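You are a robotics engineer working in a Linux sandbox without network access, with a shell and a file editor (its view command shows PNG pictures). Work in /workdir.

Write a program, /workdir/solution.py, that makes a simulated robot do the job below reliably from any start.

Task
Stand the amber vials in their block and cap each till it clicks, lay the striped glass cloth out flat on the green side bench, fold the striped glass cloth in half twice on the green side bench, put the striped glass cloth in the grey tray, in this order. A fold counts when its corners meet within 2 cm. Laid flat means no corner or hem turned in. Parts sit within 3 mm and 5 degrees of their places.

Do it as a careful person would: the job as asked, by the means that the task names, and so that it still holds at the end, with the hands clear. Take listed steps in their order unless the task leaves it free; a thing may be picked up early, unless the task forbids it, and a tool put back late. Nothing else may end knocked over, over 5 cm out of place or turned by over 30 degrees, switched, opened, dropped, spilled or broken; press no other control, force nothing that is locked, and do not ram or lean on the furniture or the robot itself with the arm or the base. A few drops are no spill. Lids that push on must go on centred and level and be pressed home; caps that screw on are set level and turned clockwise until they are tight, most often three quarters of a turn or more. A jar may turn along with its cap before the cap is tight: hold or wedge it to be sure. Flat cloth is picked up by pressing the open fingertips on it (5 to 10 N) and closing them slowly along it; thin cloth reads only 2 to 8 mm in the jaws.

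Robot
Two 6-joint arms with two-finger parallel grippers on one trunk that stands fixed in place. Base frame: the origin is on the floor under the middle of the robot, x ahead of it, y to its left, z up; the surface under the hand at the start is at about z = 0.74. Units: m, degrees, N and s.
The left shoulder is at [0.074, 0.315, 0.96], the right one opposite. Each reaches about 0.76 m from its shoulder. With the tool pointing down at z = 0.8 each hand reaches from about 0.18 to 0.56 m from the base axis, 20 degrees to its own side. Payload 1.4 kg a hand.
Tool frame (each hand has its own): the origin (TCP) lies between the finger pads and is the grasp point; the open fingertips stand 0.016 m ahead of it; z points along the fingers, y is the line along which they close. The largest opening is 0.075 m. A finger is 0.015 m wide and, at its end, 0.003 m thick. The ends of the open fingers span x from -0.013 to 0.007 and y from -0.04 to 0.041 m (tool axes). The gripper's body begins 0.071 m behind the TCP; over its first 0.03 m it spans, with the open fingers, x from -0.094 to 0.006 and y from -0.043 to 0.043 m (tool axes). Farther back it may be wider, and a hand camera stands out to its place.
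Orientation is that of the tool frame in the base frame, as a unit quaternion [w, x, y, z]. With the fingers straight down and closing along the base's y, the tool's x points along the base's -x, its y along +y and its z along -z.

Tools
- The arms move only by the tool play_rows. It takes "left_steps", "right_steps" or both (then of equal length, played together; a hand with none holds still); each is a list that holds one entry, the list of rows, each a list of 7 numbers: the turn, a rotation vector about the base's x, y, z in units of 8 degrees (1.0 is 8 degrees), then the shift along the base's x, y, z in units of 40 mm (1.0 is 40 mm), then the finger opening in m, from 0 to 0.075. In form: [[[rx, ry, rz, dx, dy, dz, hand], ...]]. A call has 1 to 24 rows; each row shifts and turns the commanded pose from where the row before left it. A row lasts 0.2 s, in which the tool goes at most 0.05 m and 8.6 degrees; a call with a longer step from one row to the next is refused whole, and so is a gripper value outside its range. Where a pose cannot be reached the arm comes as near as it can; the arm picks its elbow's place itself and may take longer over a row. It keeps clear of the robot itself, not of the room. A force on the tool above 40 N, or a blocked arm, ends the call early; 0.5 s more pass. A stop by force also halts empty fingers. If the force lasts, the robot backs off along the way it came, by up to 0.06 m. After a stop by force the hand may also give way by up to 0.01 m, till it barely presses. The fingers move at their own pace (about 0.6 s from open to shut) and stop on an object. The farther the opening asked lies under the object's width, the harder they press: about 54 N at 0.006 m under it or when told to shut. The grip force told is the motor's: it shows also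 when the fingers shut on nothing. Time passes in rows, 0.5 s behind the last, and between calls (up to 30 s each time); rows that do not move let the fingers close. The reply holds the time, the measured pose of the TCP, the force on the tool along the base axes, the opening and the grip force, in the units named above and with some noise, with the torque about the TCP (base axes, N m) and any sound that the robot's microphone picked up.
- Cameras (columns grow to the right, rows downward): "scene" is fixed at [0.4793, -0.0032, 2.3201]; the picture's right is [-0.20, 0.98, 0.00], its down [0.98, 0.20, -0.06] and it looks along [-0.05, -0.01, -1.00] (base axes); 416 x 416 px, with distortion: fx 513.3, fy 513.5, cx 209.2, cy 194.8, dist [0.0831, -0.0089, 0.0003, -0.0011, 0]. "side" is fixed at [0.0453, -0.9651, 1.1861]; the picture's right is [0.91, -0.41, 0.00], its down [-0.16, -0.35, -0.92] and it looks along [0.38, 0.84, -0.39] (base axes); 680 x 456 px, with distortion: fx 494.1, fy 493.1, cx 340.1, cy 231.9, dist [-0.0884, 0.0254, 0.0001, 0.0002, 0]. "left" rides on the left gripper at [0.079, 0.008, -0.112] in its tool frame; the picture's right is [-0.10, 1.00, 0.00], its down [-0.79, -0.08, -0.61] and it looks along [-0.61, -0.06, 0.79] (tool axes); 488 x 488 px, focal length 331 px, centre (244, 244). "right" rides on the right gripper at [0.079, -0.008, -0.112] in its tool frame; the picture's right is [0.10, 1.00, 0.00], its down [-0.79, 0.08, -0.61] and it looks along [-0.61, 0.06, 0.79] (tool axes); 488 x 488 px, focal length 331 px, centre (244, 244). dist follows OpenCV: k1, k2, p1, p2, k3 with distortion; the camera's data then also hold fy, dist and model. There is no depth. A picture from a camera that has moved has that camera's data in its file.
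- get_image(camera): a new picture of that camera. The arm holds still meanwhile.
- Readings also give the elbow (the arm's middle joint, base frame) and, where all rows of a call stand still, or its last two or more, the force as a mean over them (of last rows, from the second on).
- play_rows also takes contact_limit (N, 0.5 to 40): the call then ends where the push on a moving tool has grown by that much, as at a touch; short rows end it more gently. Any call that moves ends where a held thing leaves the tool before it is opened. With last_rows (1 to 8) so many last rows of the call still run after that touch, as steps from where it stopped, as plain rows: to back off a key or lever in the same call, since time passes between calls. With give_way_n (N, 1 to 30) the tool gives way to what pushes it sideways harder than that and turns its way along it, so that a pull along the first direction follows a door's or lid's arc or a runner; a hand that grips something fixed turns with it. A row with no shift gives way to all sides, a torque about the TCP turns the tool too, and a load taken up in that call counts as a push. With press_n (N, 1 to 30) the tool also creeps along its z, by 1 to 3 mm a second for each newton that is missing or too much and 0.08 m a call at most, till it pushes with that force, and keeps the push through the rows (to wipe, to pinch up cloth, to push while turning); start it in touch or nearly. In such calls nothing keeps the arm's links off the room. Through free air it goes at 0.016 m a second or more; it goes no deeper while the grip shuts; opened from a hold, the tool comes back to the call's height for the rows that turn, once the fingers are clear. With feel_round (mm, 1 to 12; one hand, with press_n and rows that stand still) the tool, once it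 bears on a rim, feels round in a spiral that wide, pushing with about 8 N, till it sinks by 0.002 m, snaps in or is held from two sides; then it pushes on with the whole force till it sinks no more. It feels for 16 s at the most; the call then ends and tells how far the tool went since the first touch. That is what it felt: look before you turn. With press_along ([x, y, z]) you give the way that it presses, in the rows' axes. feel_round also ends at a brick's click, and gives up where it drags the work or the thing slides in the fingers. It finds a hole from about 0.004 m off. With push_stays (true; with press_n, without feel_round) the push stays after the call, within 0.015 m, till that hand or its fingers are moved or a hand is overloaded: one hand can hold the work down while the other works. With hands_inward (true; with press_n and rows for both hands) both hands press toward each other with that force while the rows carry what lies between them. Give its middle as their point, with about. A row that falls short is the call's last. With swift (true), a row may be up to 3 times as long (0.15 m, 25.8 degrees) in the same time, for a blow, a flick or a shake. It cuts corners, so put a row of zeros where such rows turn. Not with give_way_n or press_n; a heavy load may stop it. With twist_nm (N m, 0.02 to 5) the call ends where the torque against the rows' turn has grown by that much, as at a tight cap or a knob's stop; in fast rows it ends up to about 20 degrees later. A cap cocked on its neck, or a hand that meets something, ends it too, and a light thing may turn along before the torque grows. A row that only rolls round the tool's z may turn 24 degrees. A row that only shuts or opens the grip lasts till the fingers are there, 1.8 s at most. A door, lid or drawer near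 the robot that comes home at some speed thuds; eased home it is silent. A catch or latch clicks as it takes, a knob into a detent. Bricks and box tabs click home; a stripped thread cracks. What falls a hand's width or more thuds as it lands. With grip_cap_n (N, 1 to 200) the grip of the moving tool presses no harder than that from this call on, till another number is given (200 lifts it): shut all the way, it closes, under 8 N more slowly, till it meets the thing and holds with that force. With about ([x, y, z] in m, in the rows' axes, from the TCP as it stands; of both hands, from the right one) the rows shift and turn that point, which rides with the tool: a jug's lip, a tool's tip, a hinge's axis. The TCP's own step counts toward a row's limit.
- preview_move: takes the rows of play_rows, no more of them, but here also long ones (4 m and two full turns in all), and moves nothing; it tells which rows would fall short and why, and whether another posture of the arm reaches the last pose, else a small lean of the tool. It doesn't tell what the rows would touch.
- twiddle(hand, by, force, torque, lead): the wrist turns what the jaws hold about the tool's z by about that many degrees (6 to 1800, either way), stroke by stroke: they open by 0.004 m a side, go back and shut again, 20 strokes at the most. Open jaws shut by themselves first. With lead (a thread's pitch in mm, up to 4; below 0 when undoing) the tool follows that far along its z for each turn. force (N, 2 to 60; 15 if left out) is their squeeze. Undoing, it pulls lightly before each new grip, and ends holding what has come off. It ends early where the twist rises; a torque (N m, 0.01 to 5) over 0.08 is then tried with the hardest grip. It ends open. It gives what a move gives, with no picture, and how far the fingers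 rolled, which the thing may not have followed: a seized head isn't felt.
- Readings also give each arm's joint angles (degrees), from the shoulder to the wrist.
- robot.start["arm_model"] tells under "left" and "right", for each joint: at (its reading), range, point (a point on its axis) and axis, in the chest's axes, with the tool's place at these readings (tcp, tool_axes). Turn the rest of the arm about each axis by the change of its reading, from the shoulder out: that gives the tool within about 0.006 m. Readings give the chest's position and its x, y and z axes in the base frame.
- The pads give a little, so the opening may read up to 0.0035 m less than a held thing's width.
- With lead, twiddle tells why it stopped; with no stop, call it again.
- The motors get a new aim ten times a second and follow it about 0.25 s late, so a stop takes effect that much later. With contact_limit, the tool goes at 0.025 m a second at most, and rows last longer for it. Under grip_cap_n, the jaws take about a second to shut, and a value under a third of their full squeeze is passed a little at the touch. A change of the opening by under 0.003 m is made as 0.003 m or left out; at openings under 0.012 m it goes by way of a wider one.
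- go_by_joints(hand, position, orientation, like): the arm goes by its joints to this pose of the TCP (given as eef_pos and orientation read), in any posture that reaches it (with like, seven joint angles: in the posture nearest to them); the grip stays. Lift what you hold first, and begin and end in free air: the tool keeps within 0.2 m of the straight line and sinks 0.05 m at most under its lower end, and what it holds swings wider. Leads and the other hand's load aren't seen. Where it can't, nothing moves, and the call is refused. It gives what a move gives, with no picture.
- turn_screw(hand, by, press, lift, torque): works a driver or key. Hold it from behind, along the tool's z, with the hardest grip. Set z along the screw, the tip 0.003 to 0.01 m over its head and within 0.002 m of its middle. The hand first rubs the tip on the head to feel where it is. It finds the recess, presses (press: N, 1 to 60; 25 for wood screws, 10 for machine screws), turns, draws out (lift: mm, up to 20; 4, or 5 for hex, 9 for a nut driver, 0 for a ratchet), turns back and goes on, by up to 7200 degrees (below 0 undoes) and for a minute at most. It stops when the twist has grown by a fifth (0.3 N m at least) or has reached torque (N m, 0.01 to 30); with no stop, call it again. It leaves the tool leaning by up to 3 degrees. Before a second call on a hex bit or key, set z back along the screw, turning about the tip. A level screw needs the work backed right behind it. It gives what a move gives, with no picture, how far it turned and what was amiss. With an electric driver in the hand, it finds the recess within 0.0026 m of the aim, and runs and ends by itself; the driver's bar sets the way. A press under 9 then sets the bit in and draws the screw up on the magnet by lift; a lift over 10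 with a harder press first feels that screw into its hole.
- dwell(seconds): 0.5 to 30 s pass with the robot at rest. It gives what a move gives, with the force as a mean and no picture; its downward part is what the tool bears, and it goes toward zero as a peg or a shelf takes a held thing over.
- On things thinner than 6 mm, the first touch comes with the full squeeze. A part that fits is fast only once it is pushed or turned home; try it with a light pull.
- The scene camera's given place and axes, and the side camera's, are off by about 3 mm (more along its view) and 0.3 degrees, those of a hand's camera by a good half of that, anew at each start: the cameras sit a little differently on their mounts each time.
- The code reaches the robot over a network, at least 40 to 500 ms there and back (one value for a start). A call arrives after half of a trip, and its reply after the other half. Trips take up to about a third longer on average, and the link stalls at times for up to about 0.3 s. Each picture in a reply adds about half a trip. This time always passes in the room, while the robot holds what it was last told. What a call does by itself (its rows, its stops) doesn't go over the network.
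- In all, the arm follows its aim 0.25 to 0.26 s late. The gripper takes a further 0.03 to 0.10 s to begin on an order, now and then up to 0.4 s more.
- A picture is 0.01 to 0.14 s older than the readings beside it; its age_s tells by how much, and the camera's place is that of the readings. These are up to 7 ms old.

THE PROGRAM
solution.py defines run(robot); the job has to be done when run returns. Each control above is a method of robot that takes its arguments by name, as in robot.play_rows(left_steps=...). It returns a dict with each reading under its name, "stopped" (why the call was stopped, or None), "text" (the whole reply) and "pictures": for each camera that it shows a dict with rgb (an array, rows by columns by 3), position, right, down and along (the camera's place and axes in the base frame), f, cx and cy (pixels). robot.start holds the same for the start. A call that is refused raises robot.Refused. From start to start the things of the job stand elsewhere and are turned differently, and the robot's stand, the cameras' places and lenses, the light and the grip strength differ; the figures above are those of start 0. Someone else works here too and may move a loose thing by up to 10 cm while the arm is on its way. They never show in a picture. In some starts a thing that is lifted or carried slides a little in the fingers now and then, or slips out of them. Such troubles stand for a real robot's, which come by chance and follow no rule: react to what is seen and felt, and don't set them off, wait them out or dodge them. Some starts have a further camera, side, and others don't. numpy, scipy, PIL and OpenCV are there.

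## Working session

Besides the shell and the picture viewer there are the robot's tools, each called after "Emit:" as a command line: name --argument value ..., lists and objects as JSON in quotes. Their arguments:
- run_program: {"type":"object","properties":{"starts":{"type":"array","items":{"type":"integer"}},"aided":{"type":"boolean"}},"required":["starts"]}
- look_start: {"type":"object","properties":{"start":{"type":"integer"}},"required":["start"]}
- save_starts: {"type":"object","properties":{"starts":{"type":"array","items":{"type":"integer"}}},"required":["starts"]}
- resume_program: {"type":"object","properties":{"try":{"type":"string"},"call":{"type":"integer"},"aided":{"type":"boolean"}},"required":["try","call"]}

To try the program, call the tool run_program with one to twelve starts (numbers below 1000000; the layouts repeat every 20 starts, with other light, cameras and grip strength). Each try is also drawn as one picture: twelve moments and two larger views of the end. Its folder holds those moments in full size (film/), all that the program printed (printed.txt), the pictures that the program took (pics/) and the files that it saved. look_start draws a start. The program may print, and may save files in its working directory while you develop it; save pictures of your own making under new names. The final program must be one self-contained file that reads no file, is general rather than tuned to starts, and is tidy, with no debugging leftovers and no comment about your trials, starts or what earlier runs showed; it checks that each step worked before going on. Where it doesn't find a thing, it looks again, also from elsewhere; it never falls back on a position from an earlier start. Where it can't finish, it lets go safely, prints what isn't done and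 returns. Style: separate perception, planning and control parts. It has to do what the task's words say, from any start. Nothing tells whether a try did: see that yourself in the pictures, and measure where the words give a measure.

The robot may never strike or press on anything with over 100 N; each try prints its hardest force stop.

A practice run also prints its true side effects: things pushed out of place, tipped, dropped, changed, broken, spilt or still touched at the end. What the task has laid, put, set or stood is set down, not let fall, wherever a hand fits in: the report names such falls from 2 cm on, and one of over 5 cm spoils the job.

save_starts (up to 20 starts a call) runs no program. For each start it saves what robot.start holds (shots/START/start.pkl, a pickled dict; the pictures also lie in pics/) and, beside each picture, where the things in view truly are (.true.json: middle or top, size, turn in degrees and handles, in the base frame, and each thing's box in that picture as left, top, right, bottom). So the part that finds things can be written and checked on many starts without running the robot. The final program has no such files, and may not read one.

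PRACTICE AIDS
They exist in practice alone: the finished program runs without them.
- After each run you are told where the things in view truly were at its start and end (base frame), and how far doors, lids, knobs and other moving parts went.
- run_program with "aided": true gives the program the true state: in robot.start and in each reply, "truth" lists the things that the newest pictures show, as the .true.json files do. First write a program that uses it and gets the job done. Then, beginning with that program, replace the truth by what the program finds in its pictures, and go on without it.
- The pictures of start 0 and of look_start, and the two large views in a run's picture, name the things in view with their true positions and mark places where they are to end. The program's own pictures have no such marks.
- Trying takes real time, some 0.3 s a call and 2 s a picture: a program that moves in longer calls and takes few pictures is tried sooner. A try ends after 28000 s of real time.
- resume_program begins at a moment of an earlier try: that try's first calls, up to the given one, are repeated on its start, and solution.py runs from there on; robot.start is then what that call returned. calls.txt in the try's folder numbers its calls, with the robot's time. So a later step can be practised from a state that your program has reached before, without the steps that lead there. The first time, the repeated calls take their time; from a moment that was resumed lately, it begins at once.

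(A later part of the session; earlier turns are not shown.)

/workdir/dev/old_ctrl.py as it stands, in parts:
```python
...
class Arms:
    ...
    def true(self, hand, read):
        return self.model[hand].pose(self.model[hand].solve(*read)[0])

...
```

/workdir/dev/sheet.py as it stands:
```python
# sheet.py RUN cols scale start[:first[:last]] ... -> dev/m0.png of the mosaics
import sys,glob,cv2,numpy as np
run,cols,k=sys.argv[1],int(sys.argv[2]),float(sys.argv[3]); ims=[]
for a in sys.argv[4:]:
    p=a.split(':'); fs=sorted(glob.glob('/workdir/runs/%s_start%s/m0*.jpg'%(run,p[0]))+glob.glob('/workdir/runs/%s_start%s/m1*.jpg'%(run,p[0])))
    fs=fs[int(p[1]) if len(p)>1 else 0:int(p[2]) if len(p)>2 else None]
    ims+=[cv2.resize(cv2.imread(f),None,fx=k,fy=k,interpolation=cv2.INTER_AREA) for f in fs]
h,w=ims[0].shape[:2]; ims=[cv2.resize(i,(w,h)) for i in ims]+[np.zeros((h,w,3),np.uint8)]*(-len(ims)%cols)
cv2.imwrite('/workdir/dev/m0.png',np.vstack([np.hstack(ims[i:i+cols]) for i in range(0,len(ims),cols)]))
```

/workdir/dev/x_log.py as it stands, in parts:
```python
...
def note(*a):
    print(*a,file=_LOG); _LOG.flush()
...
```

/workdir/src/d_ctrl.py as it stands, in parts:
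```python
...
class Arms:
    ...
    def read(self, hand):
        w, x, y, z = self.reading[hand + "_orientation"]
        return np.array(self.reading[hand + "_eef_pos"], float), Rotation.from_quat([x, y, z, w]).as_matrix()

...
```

View /workdir/dev/m0.png

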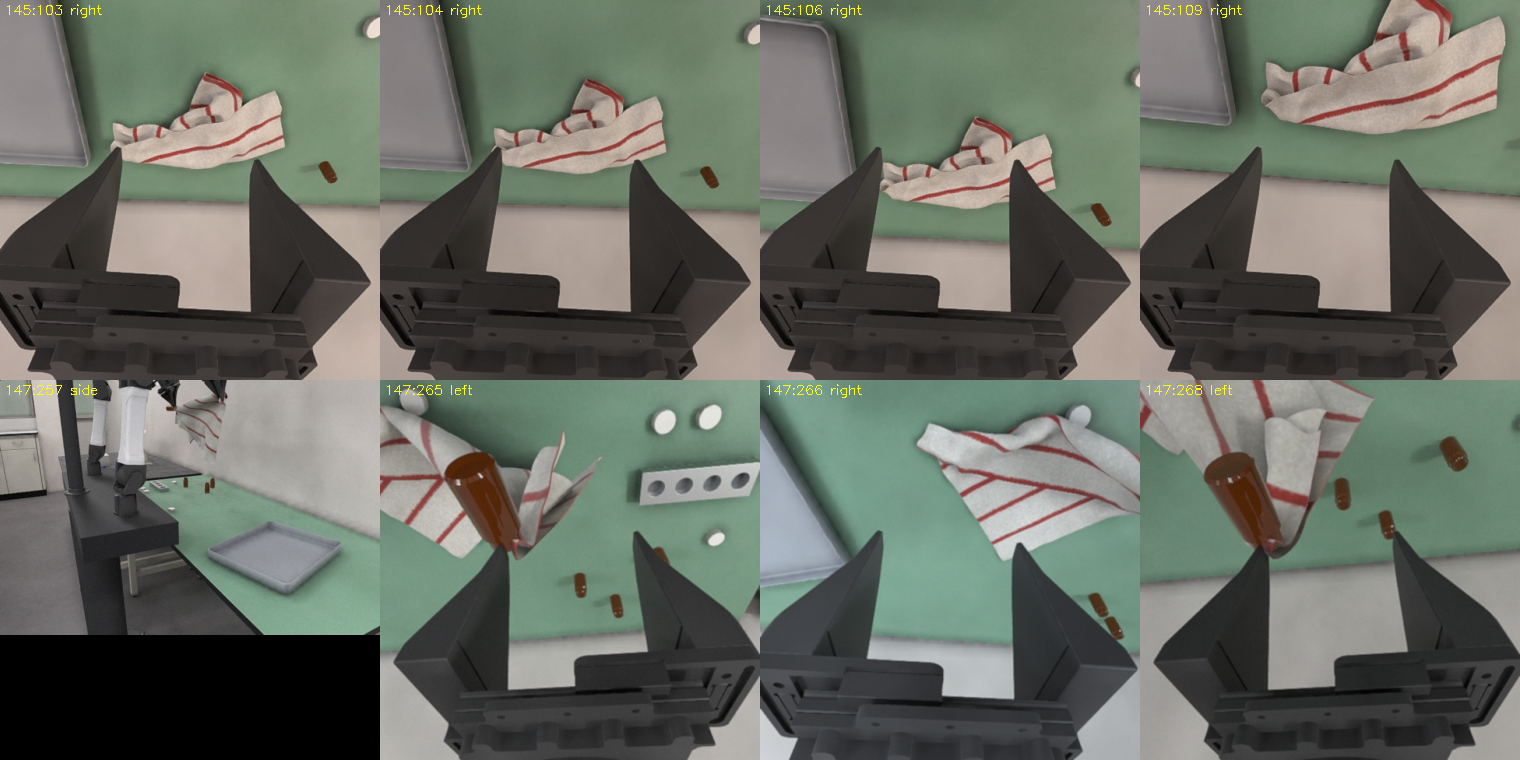

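```bash
cd /workdir; python3 - <<'E'
import pickle,numpy as np
L=pickle.load(open('/workdir/runs/022_start145/log.pkl','rb'))
for i in (104,186,300):
    for j in range(i-5,i+4):
        n,k,r=L[j]
        if n=='play_rows': print(j,len(list(k.values())[0][0]),r.get('t'),r.get('right_joint angles'),r['right_force'],r['right_ft_torque'],r['right_elbow'],'| L',r.get('left_joint angles'),r['left_ft_torque'])
    print(np.round(np.array(L[i-3][1]['right_steps'][0]),2).tolist())
print(L[101][2]['text'])
E
```

```text
99 3 142.8 [4.0, 73.2, 0.0, 35.6, 64.9, 89.6, 5.9] [-3.5, 0.2, -0.6] [0.04, -0.03, 0.03] [0.332, -0.2809, 1.0361] | L [-45.6, -6.3, 0.0, 104.4, 76.1, 91.1, 0.6] [0.05, 0.02, 0.05]
100 3 143.9 [4.0, 68.6, 0.0, 32.1, 72.0, 89.8, 6.3] [-1.3, -0.4, -0.2] [0.03, -0.05, 0.0] [0.3252, -0.2821, 1.0558] | L [-45.6, -6.3, 0.0, 104.4, 76.1, 91.1, 0.6] [-0.03, -0.04, -0.02]
101 9 146.5 [23.8, 3.6, 0.0, 87.0, 84.0, 89.7, 26.1] [2.5, 0.8, 0.5] [0.01, 0.0, -0.02] [0.0938, -0.285, 1.2232] | L [29.0, 6.9, 0.0, 84.8, 84.1, 93.0, 30.0] [-0.02, -0.01, -0.02]
105 2 147.9 [23.9, 3.7, 0.0, 86.5, 85.2, 89.7, 26.1] [1.4, 0.1, 0.7] [0.0, 0.05, -0.02] [0.0938, -0.285, 1.2232] | L [29.1, 6.9, 0.0, 84.8, 84.0, 93.0, 30.1] [-0.06, -0.02, -0.03]
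107 5 149.7 [13.8, 31.1, 0.0, 52.6, 82.3, 91.6, 15.7] [-4.1, -0.4, -2.3] [0.01, -0.03, -0.01] [0.2121, -0.2629, 1.1861] | L [23.7, 25.8, 0.0, 64.0, 74.5, 97.3, 24.1] [-0.04, 0.01, 0.02]
[[0.02, -0.27, 0.05, -0.04, 0.08, 1.05, 0.02], [0.01, 0.1, 0.0, -0.85, 0.26, 0.39, 0.08], [0.03, 0.06, 0.0, -0.84, 0.26, 0.52, 0.08], [0.01, 0.05, 0.0, -0.83, 0.26, 0.52, 0.08], [0.01, 0.17, 0.0, -0.93, 0.25, 0.53, 0.08], [0.02, 0.06, 0.0, -0.84, 0.26, 0.53, 0.08], [0.02, 0.07, 0.0, -0.85, 0.26, 0.53, 0.08], [0.11, 0.1, 0.01, -0.87, 0.32, 0.53, 0.08], [0.04, 0.08, 0.0, -0.86, 0.27, 0.53, 0.08]]
181 3 286.3 [4.0, 73.1, 0.0, 36.7, 65.2, 89.7, 6.3] [-1.5, -0.2, -0.1] [-0.01, 0.0, -0.01] [0.3317, -0.2808, 1.0369] | L [-45.9, -7.3, 0.0, 105.4, 75.5, 90.9, 0.4] [0.02, -0.01, 0.04]
182 3 287.7 [4.0, 68.2, 0.0, 32.0, 72.4, 90.1, 6.4] [2.7, 0.2, -1.0] [0.02, -0.03, 0.02] [0.324, -0.2821, 1.058] | L [-45.9, -7.3, 0.0, 105.4, 75.5, 90.9, 0.4] [0.03, 0.0, 0.02]
183 9 290.1 [24.6, 2.6, 0.0, 86.6, 84.1, 90.1, 27.1] [1.3, -0.3, 0.5] [0.01, -0.05, 0.01] [0.0889, -0.287, 1.224] | L [28.8, 6.6, 0.0, 86.1, 83.3, 92.6, 29.8] [-0.06, 0.04, 0.02]
187 2 291.6 [24.6, 2.6, 0.0, 87.1, 85.1, 90.1, 27.1] [1.4, 0.0, 1.5] [-0.04, 0.03, 0.03] [0.0889, -0.287, 1.224] | L [28.8, 6.7, 0.0, 86.0, 83.3, 92.7, 29.8] [0.0, 0.03, 0.01]
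189 5 293.4 [14.2, 32.1, 0.0, 50.7, 82.1, 91.8, 16.2] [0.2, 0.5, 0.5] [0.0, -0.06, -0.03] [0.215, -0.261, 1.184] | L [23.5, 26.2, 0.0, 64.5, 73.7, 96.9, 23.8] [0.01, 0.0, 0.04]
[[0.02, -0.27, -0.0, -0.04, -0.0, 1.05, 0.02], [0.01, 0.11, 0.03, -0.86, 0.31, 0.39, 0.08], [0.03, 0.06, 0.0, -0.84, 0.26, 0.52, 0.08], [0.01, 0.05, 0.0, -0.84, 0.26, 0.52, 0.08], [0.01, 0.17, 0.0, -0.93, 0.25, 0.52, 0.08], [0.02, 0.06, 0.0, -0.84, 0.26, 0.52, 0.08], [0.02, 0.06, 0.0, -0.85, 0.26, 0.52, 0.08], [0.12, 0.1, 0.01, -0.87, 0.32, 0.53, 0.08], [0.04, 0.08, 0.0, -0.86, 0.27, 0.53, 0.08]]
295 9 438.6 [2.2, 69.0, 0.0, 46.6, 55.8, 92.6, 52.4] [2.0, 1.2, 8.3] [-0.1, 0.22, -0.05] [0.326, -0.2901, 1.0549] | L [14.7, 70.4, 0.0, 45.1, 44.9, 111.0, 51.7] [0.14, 0.09, 0.04]
296 4 440.0 [1.4, 67.4, 0.0, 43.8, 59.4, 93.0, 51.8] [-0.9, 0.2, -1.1] [0.03, -0.01, -0.02] [0.3241, -0.294, 1.0619] | L [13.7, 69.0, 0.0, 45.0, 49.2, 111.7, 51.7] [0.01, 0.01, 0.01]
297 11 442.8 [24.0, 4.0, 0.0, 86.9, 83.7, 90.1, 26.7] [2.0, 1.3, -0.1] [-0.02, -0.03, -0.01] [0.095, -0.284, 1.2231] | L [28.3, 6.0, 0.0, 86.2, 82.8, 92.9, 29.5] [0.02, -0.02, -0.01]
301 2 444.3 [24.0, 4.0, 0.0, 86.9, 83.8, 90.1, 26.7] [1.5, 0.6, 1.4] [0.02, 0.01, -0.01] [0.095, -0.284, 1.2231] | L [28.3, 5.9, 0.0, 86.2, 82.8, 92.9, 29.5] [0.03, 0.0, 0.02]
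303 5 446.1 [14.2, 31.8, 0.0, 51.8, 82.2, 91.8, 16.1] [-3.1, -0.6, -1.6] [0.05, -0.04, -0.02] [0.214, -0.2611, 1.1839] | L [23.0, 26.3, 0.0, 64.8, 73.1, 96.8, 23.4] [0.03, 0.05, 0.02]
[[-0.06, -0.06, -0.05, -0.03, 0.01, 1.05, 0.04], [0.0, -0.06, -0.0, -0.05, -0.0, 1.05, 0.04], [0.04, 0.15, 0.75, -0.81, 0.28, 0.33, 0.08], [-0.03, 0.08, 0.67, -0.79, 0.24, 0.46, 0.08], [-0.02, 0.08, 0.67, -0.79, 0.25, 0.47, 0.08], [-0.03, 0.17, 0.67, -0.88, 0.24, 0.47, 0.08], [-0.01, 0.08, 0.67, -0.8, 0.25, 0.47, 0.08], [-0.0, 0.08, 0.67, -0.81, 0.25, 0.47, 0.08], [0.0, 0.08, 0.67, -0.81, 0.25, 0.47, 0.08], [0.01, 0.08, 0.67, -0.82, 0.26, 0.47, 0.08], [0.02, 0.08, 0.68, -0.82, 0.26, 0.47, 0.08]]
t: 146.5
left_eef_pos: [0.2968, 0.1536, 1.0312]
left_orientation: [0.044, -0.01, 0.999, 0.005]
left_force: [-2.1, 0.7, -0.8]
left_ft_torque: [-0.02, -0.01, -0.02]
left_opening: 0.075
left_gripper_force: 0.2
left_joint angles: [29.0, 6.9, 0.0, 84.8, 84.1, 93.0, 30.0]
left_elbow: [0.105, 0.2751, 1.2221]
right_eef_pos: [0.2947, -0.1744, 1.0379]
right_orientation: [0.042, 0.02, 0.999, 0.023]
right_force: [2.5, 0.8, 0.5]
right_ft_torque: [0.01, 0.0, -0.02]
right_opening: 0.075
right_gripper_force: 0.0
right_joint angles: [23.8, 3.6, 0.0, 87.0, 84.0, 89.7, 26.1]
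right_elbow: [0.0938, -0.285, 1.2232]
left joints allow a turn about the tool's z of: [160.0, -90.0]
right joints allow a turn about the tool's z of: [90.0, -150.0]
chest position: [-0.0, -0.0001, 0.96]
chest axes: [[1.0, -0.0001, -0.0001], [0.0001, 1.0, 0.0], [0.0001, 0.0, 1.0]]
```

```bash
cd /workdir; cat > dev/t_pinch.py <<'E'
import re,sys,glob,numpy as np
from numpy import array
rows=[]
for run in sys.argv[1:]:
  for d in sorted(glob.glob('/workdir/runs/%s_start*'%run)):
    L=open(d+'/note.txt',errors='ignore').read().split('\n'); kind=''; area=0
    for i,l in enumerate(L):
        if l.startswith('Q '): area=float(l.split()[1])
        if l.startswith('V '): kind=l.split()[1]; ms=eval(l.split(' ',2)[2])['m']
        if l.startswith(('FOLD','STOW')): kind=l[:6]; ms=[1,1]
        if l.startswith('  pressed'):
            nx=[m for m in L[i+1:i+4] if m.startswith(('  lifted','TROUBLE'))]
            if not nx or kind=='': continue
            P=eval('['+l[10:].replace(") ('","), ('")+']')
            if nx[0].startswith('  lifted'): O=dict(eval('['+nx[0][9:].replace(") (","), (")+']'))
            elif 'held thing' in nx[0]: O={'l':-1 if 'left hand' in nx[0] else 1,'r':-1 if 'right hand' in nx[0] else 1}
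            else: continue
            for k,(h,e,a,f) in enumerate(P): rows.append((d[-3:],kind,area,h,e[2],a[0],a[1],f,O[h],ms[min(k,len(ms)-1)]))
            kind=''
R=[r for r in rows if r[1] in('edge','pair','hang')]
print(len(R),'fail',sum(r[8]<=0.0002 for r in R))
for r in R:
    if r[8]<=.0002: print(*[x if isinstance(x,str) else round(float(x),2) for x in r])
for name,k,bins in (('tilt',6,(-30,5,15,25,35,45,60)),('force',7,(0,6,8,10,12,14,50)),('z',4,(-9,-1.5,-.5,.5,1.5,2.5,4,30))):
    print(name,[(lo,sum(r[8]<=.0002 for r in R if lo<=r[k]<hi),sum(lo<=r[k]<hi for r in R)) for lo,hi in zip(bins,bins[1:])])
E
python3 dev/t_pinch.py 022
```

```text
286 fail 27
140 edge 0.97 l 2.0 -51.0 0.0 11.5 0.0 0.85
140 edge 0.95 l 3.0 -45.0 0.0 14.4 0.0 0.94
140 edge 0.95 l 3.0 -42.0 0.0 13.5 -1.0 0.93
140 pair 0.94 l 3.0 -41.0 0.0 14.1 0.0 0.91
140 edge 0.77 l 2.0 -63.0 0.0 12.7 -1.0 0.0
143 edge 0.75 r -0.0 32.0 0.0 11.3 -1.0 0.92
143 edge 0.98 l -4.0 34.0 11.0 7.6 0.0 0.81
144 edge 0.97 l 2.0 -46.0 0.0 11.7 0.0 0.77
144 edge 0.95 r 0.0 -56.0 6.0 11.2 0.0 0.81
144 edge 0.97 l 2.0 -48.0 0.0 12.5 0.0 0.86
146 pair 0.5 l 2.0 -113.0 0.0 11.7 0.0 0.34
146 edge 0.79 l 0.0 -54.0 0.0 11.5 0.0 0.0
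146 edge 0.98 l 1.0 -52.0 0.0 12.0 -1.0 0.84
147 pair 0.55 l 0.0 -102.0 0.0 11.6 0.0 -0.13
147 pair 0.47 r -2.0 99.0 0.0 9.7 0.0 -0.73
147 pair 0.51 r -1.0 -13.0 48.0 9.3 0.0 -0.1
149 pair 0.49 r 1.0 -56.0 0.0 12.2 -1.0 0.9
149 edge 0.97 l -1.0 -50.0 0.0 9.4 0.0 0.91
150 edge 0.54 r 0.0 56.0 0.0 12.2 0.0 0.86
150 edge 0.53 r 0.0 59.0 0.0 11.0 0.0 0.91
153 pair 0.43 l 2.0 -37.0 0.0 12.3 0.0 0.9
158 hang 0.26 l 1.0 -39.0 0.0 11.7 0.0 0.05
158 pair 0.36 l 0.0 -91.0 0.0 10.6 0.0 0.15
158 edge 0.37 l 0.0 -87.0 0.0 10.7 0.0 0.8
158 pair 0.37 l 1.0 -77.0 0.0 12.8 -1.0 0.29
158 edge 0.95 r 1.0 34.0 0.0 12.1 0.0 0.86
158 edge 0.96 r 1.0 35.0 0.0 12.2 0.0 0.91
tilt [(-30, 24, np.int64(206)), (5, 2, np.int64(27)), (15, 0, np.int64(30)), (25, 0, np.int64(18)), (35, 0, np.int64(4)), (45, 1, np.int64(1))]
force [(0, 0, np.int64(3)), (6, 1, np.int64(3)), (8, 3, np.int64(45)), (10, 11, np.int64(129)), (12, 10, np.int64(90)), (14, 2, np.int64(16))]
z [(-9, 2, np.int64(35)), (-1.5, 2, np.int64(54)), (-0.5, 8, np.int64(88)), (0.5, 6, np.int64(63)), (1.5, 6, np.int64(24)), (2.5, 3, np.int64(14)), (4, 0, np.int64(8))]
```

```bash
cd /workdir; python3 dev/sheet.py 022 5 0.5 143:5:10 153:6:11 140:3:8 145:7:10 149:11:13; for s in 143 153 140; do grep -a "^Q 0.9\|^Q 1" runs/022_start$s/note.txt | head -6; echo; done
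```

```text
Q 0.99 [461. 336. 471. 341.] [0.28 0.93 0.89 0.64] 12 15 
Q 0.99 [463. 335. 470. 348.] [0.23 0.92 0.86 0.57] 8 20 
Q 0.99 [467. 332. 467. 344.] [0.36 0.92 0.8  0.18] 6 13 
Q 0.98 [464. 330. 452. 348.] [-0.16  0.93  0.89  0.76] 24 17 
Q 1.00 [461. 333. 470. 346.] [0.03 0.91 0.76 0.83] 53 16 
Q 0.98 [466. 326. 469. 343.] [-0.01  0.93  0.44  0.7 ] 51 15 

Q 0.91 [462. 320. 440. 300.] [0.94 0.92 0.89 0.  ] 42 37 
Q 0.95 [453. 319. 448. 326.] [0.93 0.61 0.89 0.76] 21 5 
Q 0.95 [457. 325. 455. 322.] [0.91 0.91 0.83 0.54] 14 20 
Q 0.94 [461. 292. 454. 327.] [0.84 0.44 0.79 0.81] 33 18 
Q 0.94 [464. 325. 432. 326.] [0.95 0.89 0.72 0.35] 19 10 
Q 0.96 [468. 320. 449. 325.] [0.93 0.9  0.72 0.61] 21 7 

Q 0.95 [405. 323. 466. 332.] [0.   0.92 0.92 0.89] 40 9 
Q 0.96 [405. 327. 467. 334.] [0.   0.92 0.87 0.5 ] 40 8 
Q 0.95 [460. 319. 466. 272.] [0.   0.93 0.92 0.53] 55 10 
Q 0.97 [461. 320. 467. 328.] [0.85 0.92 0.7  0.32] 15 10 
Q 0.95 [442. 312. 468. 334.] [0.94 0.88 0.81 0.37] 7 10 
Q 0.95 [437. 316. 468. 333.] [0.93 0.79 0.79 0.4 ] 7 7 
```

View /workdir/dev/m0.png

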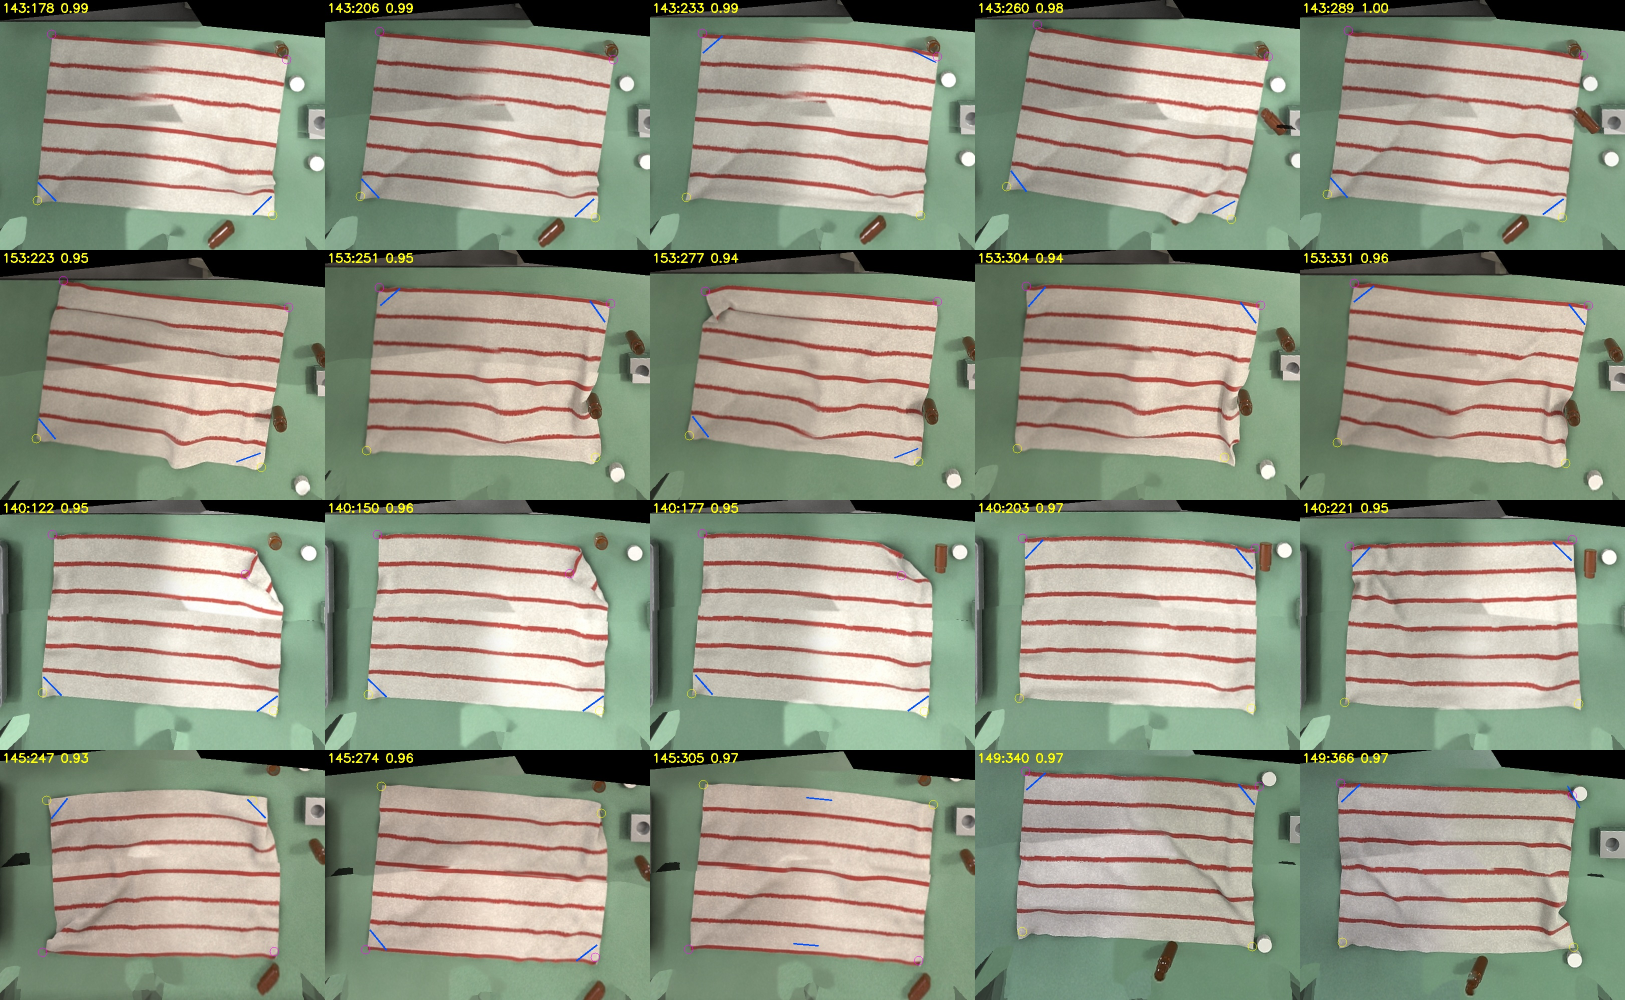

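```bash
cd /workdir
cp -r src src_022; sed -n 1,75p src/a_geom.py; grep -n "def " src/a_geom.py | sed -n 12,60p; cat src/c_plan.py | sed -n 1,110p
```

```text
import copy
from functools import cached_property

import cv2
import numpy as np
from scipy import ndimage
from scipy.optimize import least_squares, linear_sum_assignment
from scipy.spatial.transform import Rotation

# =====================================================================================================
# Geometry and kinematics
# =====================================================================================================

HANDS = ("left", "right")
BENCH_Z = 0.74
OPEN = 0.075
UP = np.array([0.0, 0.0, 1.0])
DOWN = np.diag([-1.0, 1.0, -1.0])
MOST_ELBOW_BEND = 144.0

# The balls (x, y, z, radius in mm) round the upper arm, the forearm, the wrist and the hand that the arms keep apart.
ARM_BALLS = (((41, 0, 156, 50), (13, -1, 250, 62)),
             ((-32, 50, 21, 42), (-19, -68, 40, 20), (-56, -1, 139, 45), (-47, -51, 254, 11)),
             ((12, 0, 11, 56), (-45, -2, 70, 46)),
             ((-25, -27, -117, 4), (-38, 4, -118, 5), (98, -11, -112, 11), (-122, 51, -59, 2), (-63, -29, -93, 16),
              (-44, -20, 25, 21)))


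def vec(*values):
    return np.array(values, float)


def unit(v):
    v = np.asarray(v, float)
    return v / max(np.linalg.norm(v), 1e-12)


def unit_rows(rows):
    return rows / np.maximum(np.linalg.norm(rows, axis=1, keepdims=True), 1e-12)


def norm(v):
    return float(np.linalg.norm(v))


def at_height(p, z):
    return vec(p[0], p[1], z)


def rot(v):
    return cv2.Rodrigues(np.asarray(v, float))[0]


def rotvec(R):
    return Rotation.from_matrix(R).as_rotvec()


def wrap(degrees):
    return (degrees + 180.0) % 360.0 - 180.0


def bearing(v):
    return float(np.degrees(np.arctan2(v[1], v[0])))


def direction(degrees):
    return vec(np.cos(np.radians(degrees)), np.sin(np.radians(degrees)), 0.0)


def tool_axes(heading, tilt=0.0, roll=0.0):
    """Fingers down, swung by tilt toward the heading (where the hand camera looks), rolled about the heading."""
    h, t, r = np.radians([heading, tilt, roll])
    return rot([0, 0, h]) @ rot([r, 0, 0]) @ rot([0, -t, 0]) @ DOWN


79:    def __init__(self, model, chest):
96:    def chain(self, q):
106:    def forward(self, q):
109:    def solve(self, p, R, offsets=0.0):
133:    def balls(self, p, R):
143:    def radial(self, p):
146:    def distance(self, p):
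157:    def __init__(self, start, hand):
167:    def shift(self):
174:    def deviation(self, q):
178:    def pose(self, q):
183:    def joints(self, p, R):
188:    def margin(self, p, R):
191:    def true_seat(self):
194:    def camera(self, p, R):
202:def gripper_slabs(opening):


# =====================================================================================================
# Planning: paths, views and grips
# =====================================================================================================

def line(model, start, end, count):
    """Poses from start to end: straight where the arm can, else by way of its joints."""
    (p0, R0), (p1, R1) = start, end
    turn, parts = rotvec(R1 @ R0.T), np.arange(1, count + 1) / count
    poses = [(p0 + (p1 - p0) * s, rot(turn * s) @ R0) for s in parts]
    if min(model.margin(p, R) for p, R in poses) < min(model.margin(p0, R0), model.margin(p1, R1), 1.5) - 0.2:
        q0, q1 = model.joints(p0, R0), model.joints(p1, R1)
        poses = [model.pose(q0 + (q1 - q0) * s) for s in parts]
    return poses


def plan_rows(models, poses, jaws, stations, speed, turn_speed=38.0):
    """One (position, axes, opening) per row and hand, from the present poses through the stations."""
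    hands = [h for h in HANDS if any(h in station for station in stations)]
    tracks, jaws = {h: [] for h in hands}, dict(jaws)
    for station in stations:
        goals = {h: (np.asarray(station[h][0], float), station[h][1]) if h in station else poses[h] for h in hands}
        jaws.update({h: station[h][2] for h in station if len(station[h]) > 2})
        count = 1
        while True:
            lines = {h: line(models[h], poses[h], goals[h], count) for h in hands}
            excess = max(max(norm(b[0] - a[0]) / speed, np.degrees(norm(rotvec(b[1] @ a[1].T))) / turn_speed)
                         for h in hands for a, b in zip([poses[h]] + lines[h], lines[h])) / 0.2
            if excess <= 1.0 or count > 200:
                break
            count = max(count + 1, int(np.ceil(count * excess)))
        for h in hands:
            tracks[h] += [(p, R, jaws[h]) for p, R in lines[h]]
        poses = goals
    return tracks


def lookout(model, outward, heading):
    """A high pose near the arm's base, turned this many degrees to the arm's own side."""
    side = np.sign(model.base[1])
    return at_height(model.base, 1.0) + 0.22 * direction(side * outward), tool_axes(side * heading, 5)


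def gaze(model, target, distance, turn=0.0, tilt=0.0, row=120):
    """A pose from which the hand camera sees the target clear of the fingers, as near to the wishes as the arm gets."""
    sight = model.seat[1] @ unit([0, (row - 244) / 331, 1])
    options = [(abs(t - tilt) + 0.3 * abs(a - turn), t, a) for t in range(-20, 61, 4) for a in turn + np.arange(-90, 91, 15)]
    for _, t, a in sorted(options):
        R = tool_axes(model.radial(target) + a, t)
        p = target - R @ (distance * sight + model.seat[0])
        if p[2] > BENCH_Z + 0.10 and model.margin(p, R) > 3 and model.distance(p) > 0.17:
            return p, R
    return None


def hand_cloud(model, opening):
    """Points on the fingers, the gripper's body, the wrist and the camera, in the tool's axes."""
    corners = gripper_slabs(opening).reshape(-1, 2, 2, 2, 3)
    steps = [np.array([(1 - s, s) for s in np.linspace(0, 1, n)]) for n in (4, 5, 2)]
    points = np.einsum("ai,bj,ck,nijkx->nabcx", *steps, corners).reshape(-1, 3)
    wrist = [circle(0.036, 10)[0] + (0, 0, z) for z in (-0.1, -0.13, -0.16)]
    camera = model.seat[0] + np.array(np.meshgrid(*[(-0.013, 0.013)] * 3)).reshape(3, -1).T
    rod = np.linspace(model.seat[0], (0.02, 0, model.seat[0][2]), 5) + (0, 0, 0.008)
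    return np.vstack([points, *wrist, camera, rod])


class Room:
    """What a hand must keep clear of: posts (x, y, radius, top) on the bench, and the wall behind it."""

    def __init__(self, posts, survey):
        self.posts, self.wall = np.array(posts, float).reshape(-1, 4), survey.bench.pose[0] + BENCH_DEPTH
        self.on_bench = lambda spot: survey.ends[0] + 0.06 < spot[1] < survey.ends[1] - 0.06

    def clearance(self, points):
        beside = np.linalg.norm(points[:, None, :2] - self.posts[:, :2], axis=2) - self.posts[:, 2]
        return min(np.maximum(beside, 2 * (points[:, 2:] - self.posts[:, 3])).min(initial=1.0), self.wall - points[:, 0].max())


class Grip:
    """How an upright part is held: the tool's tilt, and the part's foot in the tool's axes."""

    def __init__(self, kind, tilt):
        sine, cosine = np.sin(np.radians(tilt)), np.cos(np.radians(tilt))
        point = vec(-0.002, 0, 0.007) if kind is VIAL else vec(0.0005, 0, 0.0105)
        height = 0.035 if kind is VIAL else 0.002 + 0.0055 * cosine + 0.0065 * abs(sine)
        self.kind, self.tilt, self.foot = kind, tilt, point + height * vec(sine, 0, cosine)
        self.wide, self.loose = 2 * kind.radius + 0.016, 2 * kind.radius + 0.007

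    def pose(self, foot, heading):
        R = tool_axes(heading, self.tilt)
        return foot - R @ self.foot, R

    def placed(self, tool):
        """Foot and axis of the part when the tool has this pose."""
        return tool[0] + tool[1] @ self.foot, tool[1] @ tool_axes(0, self.tilt)[2]

    def see(self, view):
        """Measures how the part sits in the fingers. Tells whether it was made out."""
        (p, R), (foot, axis), kind = view.tool, self.placed(view.tool), self.kind
        best = kind.fit(view, foot, axis, R, (0.0012, 0.0005, 0.0005, 0.006))
        if best[2] < 0.7:
            pivot = p + R @ vec(0, 0, 0.009)
            tries = [(pivot + turn @ (foot - pivot) + R @ shift, turn @ axis)
                     for turn in (rot(lean * R[:, 1]) for lean in (0, -0.2, 0.2, -0.4, 0.4))
                     for shift in ((0, 0, 0), (0, 0, 0.005), (0, 0, 0.01), (-0.005, 0, 0), (0.005, 0, 0))]
            slid = max((kind.fit(view, *start, R, (0.003, 0.0005, 0.003, 0.1)) for start in tries), key=lambda fit: fit[2])
            best = slid if slid[2] > best[2] + 0.25 else best
        note("  held", (R.T @ (best[0] - p) - self.foot) * 1e3, "lean %.1f" % np.degrees(np.cross(axis, best[1]) @ R[:, 1]), "%.2f" % best[2])
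        if best[2] > 0.45:
```

```bash
cd /workdir; cat dev/dry.py; cat dev/keep.py | head -40; python3 - <<'E'
import json,glob
import numpy as np
for s in range(20):
    T={}
    for f in glob.glob('/workdir/shots/%d/pics/*.true.json'%s)+glob.glob('/workdir/shots/%d/*.true.json'%s):
        J=json.load(open(f)); J=J if isinstance(J,list) else J.get('things',J)
        for t in J: T[t['name']]=t
    g=lambda k:[t for n,t in T.items() if k in n]
    c=lambda t:np.round(t.get('centre',t.get('middle',t.get('top',[0,0,0])))[:2],2).tolist()
    if s==0: print({n:list(t) for n,t in T.items()})
    loose=[c(t) for t in g('vial')+g('cap') if 'block' not in t['name']]
    print(s,'tray',[(c(t),t.get('turn')) for t in g('grey tray')],'block',[c(t) for t in g('block')],'cloth',[c(t) for t in g('striped')],'bench',[c(t) for t in g('green')],'loose',sorted(loose,key=lambda p:p[1])[:2])
E
```

```text
# kinematic dry run of the cloth primitives with a painted cloth
exec(open('/workdir/dev/rp.py').read())
import json,traceback
def truth(*a): pass
def show(*a): pass
def mark_places(*a): pass
exec(open('/workdir/dev/keep.py').read())
def gap(P,o): return keep(M,P)
def vary(*a): pass
CAL=pickle.load(open('/workdir/runs/016_start4/cal.pkl','rb'))
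class Bot:
    class Refused(Exception): pass
    def __init__(s):
        s.start=CAL['start']; s.r=dict(s.start); s.r['t']=0; s.M={h:ArmModel(s.start,h) for h in HANDS}; s.poly=None; s.W=None; s.bad=[]; s.taut=.55; globals()['M']=s.M; s.gap=(999,''); s.trunk=(999,''); s.lean=0
    def play_rows(s,**k):
        r=s.r=dict(s.r,stopped=None,text=''); tr={}
        for h in HANDS:
            if h+'_steps' not in k: continue
            tr[h]=[]
            w,x,y,z=r[h+'_orientation']; Rm=Rotation.from_quat([x,y,z,w]).as_matrix(); p=np.array(r[h+'_eef_pos'])
            for row in k[h+'_steps'][0]:
                p=p+np.array(row[3:6])*.04; Rm=rot(np.radians(np.array(row[:3])*8))@Rm
                tr[h].append((p,Rm))
                if s.M[h].solve(p,Rm)[1]<-.3: s.bad.append((h,np.round(p,2).tolist(),round(s.M[h].solve(p,Rm)[1],1)))
            x,y,z,w=Rotation.from_matrix(Rm).as_quat(); r[h+'_orientation']=[w,x,y,z]; r[h+'_eef_pos']=p; r[h+'_opening']=max(row[6],.004)
        n=len(next(iter(tr.values())))
        for i in list(range(0,n,2))+[n-1]:
            P={h:tr[h][i] if h in tr else (np.array(r[h+'_eef_pos']),Rotation.from_quat(np.roll(r[h+'_orientation'],-1)).as_matrix()) for h in HANDS}
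            g=gap(P,max(r['left_opening'],r['right_opening'])); who='@'+'/'.join('%s%d'%(f.name[:4],f.lineno) for f in traceback.extract_stack() if 'e_ucloth' in f.filename)[-16:]+':%d/%d'%(i,n)
            s.gap=min(s.gap,(g[0],g[1]+who))
            for p,Rm in P.values():
                b=p-.245*Rm[:,2]; s.trunk=min(s.trunk,(int(1e3*np.hypot(b[0],max(abs(b[1])-.08,0))),who)); s.lean=max(s.lean,int(np.degrees(np.arccos(-Rm[2,2]))))
        r['t']+=.2*len(next(v for n,v in k.items() if 'steps' in n)[0])+.8
        return r
    def go_by_joints(s,**k): return s.r
    def get_image(s,camera):
        A=s.W.arms; m=A.model[camera]; p,Rm=A.read(camera); ax=Rm@m.seat[1]
        pic=dict(rgb=np.full((488,488,3),(110,150,118),np.uint8),position=p+Rm@m.seat[0],right=ax[:,0],down=ax[:,1],along=ax[:,2],f=331,cx=244,cy=244)
        v=HandView(pic,m,.075); (c,sx,sy,psi)=s.poly
        P=v.on_plane(np.stack(np.meshgrid(np.arange(488),np.arange(488)),-1),.742)-c; P=P@rot([0,0,np.radians(psi)]); ins=(abs(P[...,0])<sx/2)&(abs(P[...,1])<sy/2)
        pic['rgb'][ins]=(200,190,180); pic['rgb'][ins&((P[...,0]+sx/2)%.056<.009)]=(160,50,45)
        return dict(s.r,pictures={camera:pic})
def setup(k):
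    T=json.load(open(glob.glob('/workdir/shots/%d/**/*scene*.true.json'%k,recursive=True)[0])); T=T if isinstance(T,list) else T.get('things',T)
    g=lambda n:[t for t in T if n in t['name']][-1]; c=lambda t:np.array(t.get('centre',t.get('top')))
    B=Bot(); W=B.W=Workplace(B); S=W.survey=Survey(W.models); b,t=g('block'),g('tray')
    turn=lambda t:np.radians(([v for n,v in t.items() if 'turn' in n or 'yaw' in n][0]+90+90)%180-90)
    S.bench.put((c(b)[0]-.2,0,0)); S.block.put((*c(b)[:2],turn(b))); S.tray.put((*c(t)[:2],turn(t))); S.ends=(c(b)[1]-1.08,1)
    Mover.find=lambda s:None
    return B,W,ClothWork(W)
def attempt(B,name,f):
    B.bad=[]; t=B.r['t']; B.gap=(999,''); B.trunk=(999,''); B.lean=0
    try: f(); res=''
    except Trouble as e: res='TROUBLE %s'%e
    except Exception: res=traceback.format_exc()[-600:]
    return ' %s %ds g%d%s t%d%s l%d %s%s'%(name,B.r['t']-t,*(B.gap if B.gap[0]<12 else (B.gap[0],'')),*(B.trunk if B.trunk[0]<195 else (B.trunk[0],'')),B.lean,res,B.bad[:1] or '')
if __name__=='__main__':
  for k in [int(a) for a in sys.argv[1:]]:
    B,W,C=setup(k); out=[]
    def lookq(c,sx,sy,psi=None): B.poly=(c,sx,sy,C.slant if psi is None else psi); return Quad(C.look())
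    ap=C.tips.apart; C.tips.apart=lambda:min(ap(),B.taut)
    def act(kind,c,sx,sy,taut=9,side=0):
        m=lookq(c,sx,sy).seen; B.taut=taut
        G=single_grasps(m,W.models,held[-1]) if kind=='hang' else far_grasps(m) if kind=='pair' else [g for g in edge_grasps(m) if g.side==side]
        ch=plan_grasp(W.models,C.room(),G,[])
        if ch is None: raise Trouble('no grasp %d'%len(G))
        held.append(C.hang(ch[1]) if kind=='hang' else C.spread_by(*ch)); B.taut=9
    out.append(attempt(B,'room',C.make_room)); held=[None]
    for v in range(int(os.environ.get('N',1))):
        OPT.update(speed=(.12,.28)[v],swing=v)
        out.append(attempt(B,'hang',lambda:act('hang',C.spot(),.18,.4)))
        out.append(attempt(B,'diag',lambda:act('pair',C.spot(),.336,.474,.55)))
        for n in (1,-1): out.append(attempt(B,'edge%d'%n,lambda:act('edge',C.spot(),.336,.474,.43,n)))
    out.append(attempt(B,'f1',lambda:C.fold(lookq(C.spot(),.336,.474),1)))
    def after(d,sx,sy):
        a,b=(C.tips.place(h)[:3] for h in HANDS); psi=bearing(a-b)-90; return lookq(at_height((a+b)/2,.74)+d*direction(psi),sx,sy,psi)
    out.append(attempt(B,'f2',lambda:C.fold(after(.11,.237,.336),2)))
    out.append(attempt(B,'stow',lambda:C.stow(after(.08,.168,.237))))
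    out.append(attempt(B,'back',lambda:(C.tray.put_back(),C.block.put_back())))
    print(k,'mid %.2f'%C.centre[1],'|'.join(out),flush=True)
# fitted keep-clear model: keep(M,{hand:pose}) -> gap in mm
_link,_x=pickle.load(open('/workdir/dev/spheres.pkl','rb'))
def _frames(m,p,R):
    q=m.solve(p,R)[0]; Rm=np.eye(3); sh=np.zeros(3); out=[]
    for j in range(6):
        P=Rm@m.points[j]+sh; Rm=Rm@rot(q[j]*m.axes[j]); sh=P-Rm@m.points[j]; out.append((P,Rm))
    return [out[1],out[2],out[3],(p,R)]
def keep(M,P):
    c=[np.array([F[k][0]+F[k][1]@v[:3] for k,v in zip(_link,_x)]) for h in HANDS for F in [_frames(M[h],*P[h])]]
    d=np.linalg.norm(c[0][:,None]-c[1],axis=-1)-_x[:,3][:,None]-_x[:,3]; i,j=np.unravel_index(d.argmin(),d.shape)
    return int(d.min()*1e3),'%x%x'%(i,j)
{'amber vial': ['name', 'centre', 'size', 'yaw', 'tilt', 'foot_top_z', 'box'], 'white snap cap': ['name', 'centre', 'size', 'yaw', 'tilt', 'foot_top_z', 'box'], 'striped glass cloth': ['name', 'centre', 'corners', 'top_z', 'own_corners', 'lies_open'], 'grey tray': ['name', 'top', 'size', 'yaw'], 'long vial block': ['name', 'centre', 'size', 'yaw', 'tilt', 'foot_top_z', 'box']}
0 tray [([0.47, -0.41], None)] block [[0.44, 0.38]] cloth [[0.49, -0.04]] bench [] loose [[0.39, 0.2], [0.6, 0.51]]
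1 tray [([0.5, -0.39], None)] block [[0.44, 0.38]] cloth [[0.48, 0.06]] bench [[0.54, 0.01]] loose [[0.26, 0.36], [0.52, 0.47]]
2 tray [([0.46, -0.31], None)] block [[0.39, 0.38]] cloth [[0.44, -0.02]] bench [[0.49, 0.01]] loose [[0.54, 0.2], [0.51, 0.35]]
3 tray [([0.48, -0.54], None)] block [[0.44, 0.18]] cloth [[0.51, -0.2]] bench [] loose [[0.46, 0.05], [0.37, 0.25]]
4 tray [([0.43, -0.48], None)] block [[0.44, 0.33]] cloth [[0.47, 0.01]] bench [[0.54, -0.04]] loose [[0.37, 0.28], [0.64, 0.43]]
5 tray [([0.39, -0.41], None)] block [[0.34, 0.28]] cloth [[0.38, -0.09]] bench [[0.44, -0.09]] loose [[0.57, 0.17], [0.25, 0.27]]
6 tray [([0.51, -0.41], None)] block [[0.49, 0.28]] cloth [[0.55, -0.15]] bench [[0.59, -0.09]] loose [[0.68, 0.24], [0.4, 0.43]]
7 tray [([0.43, -0.51], None)] block [[0.39, 0.23]] cloth [[0.38, -0.23]] bench [[0.49, -0.14]] loose [[0.31, 0.16], [0.53, 0.32]]
8 tray [([0.46, -0.15], None)] block [[0.39, 0.53]] cloth [[0.46, 0.16]] bench [] loose [[0.3, 0.31], [0.49, 0.68]]
9 tray [([0.5, -0.55], None)] block [[0.39, 0.23]] cloth [[0.4, -0.22]] bench [[0.49, -0.14]] loose [[0.6, 0.19], [0.24, 0.22]]
10 tray [([0.52, -0.15], None)] block [[0.39, 0.63]] cloth [[0.4, 0.21]] bench [[0.49, 0.26]] loose [[0.39, 0.4], [0.57, 0.74]]
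11 tray [([0.46, -0.44], None)] block [[0.44, 0.28]] cloth [[0.48, -0.16]] bench [[0.54, -0.09]] loose [[0.54, 0.37], [0.31, 0.37]]
12 tray [([0.49, -0.38], None)] block [[0.39, 0.33]] cloth [[0.44, -0.11]] bench [[0.49, -0.04]] loose [[0.5, 0.06], [0.29, 0.31]]
13 tray [([0.62, -0.61], None)] block [[0.49, 0.13]] cloth [[0.48, -0.31]] bench [[0.59, -0.24]] loose [[0.37, 0.14], [0.56, 0.19]]
14 tray [([0.5, -0.33], None)] block [[0.39, 0.38]] cloth [[0.43, -0.05]] bench [[0.49, 0.01]] loose [[0.48, 0.26], [0.52, 0.54]]
15 tray [([0.46, -0.41], None)] block [[0.44, 0.38]] cloth [[0.42, 0.05]] bench [[0.54, 0.01]] loose [[0.55, 0.19], [0.52, 0.25]]
16 tray [([0.53, -0.2], None)] block [[0.44, 0.48]] cloth [[0.52, 0.08]] bench [] loose [[0.32, 0.28], [0.39, 0.28]]
17 tray [([0.53, -0.26], None)] block [[0.44, 0.48]] cloth [[0.47, 0.04]] bench [[0.54, 0.11]] loose [[0.37, 0.28], [0.47, 0.34]]
18 tray [([0.56, -0.3], None)] block [[0.49, 0.38]] cloth [[0.52, 0.01]] bench [[0.59, 0.01]] loose [[0.62, 0.37], [0.48, 0.53]]
19 tray [([0.56, -0.4], None)] block [[0.44, 0.38]] cloth [[0.44, 0.0]] bench [[0.54, 0.01]] loose [[0.46, 0.19], [0.54, 0.5]]
```

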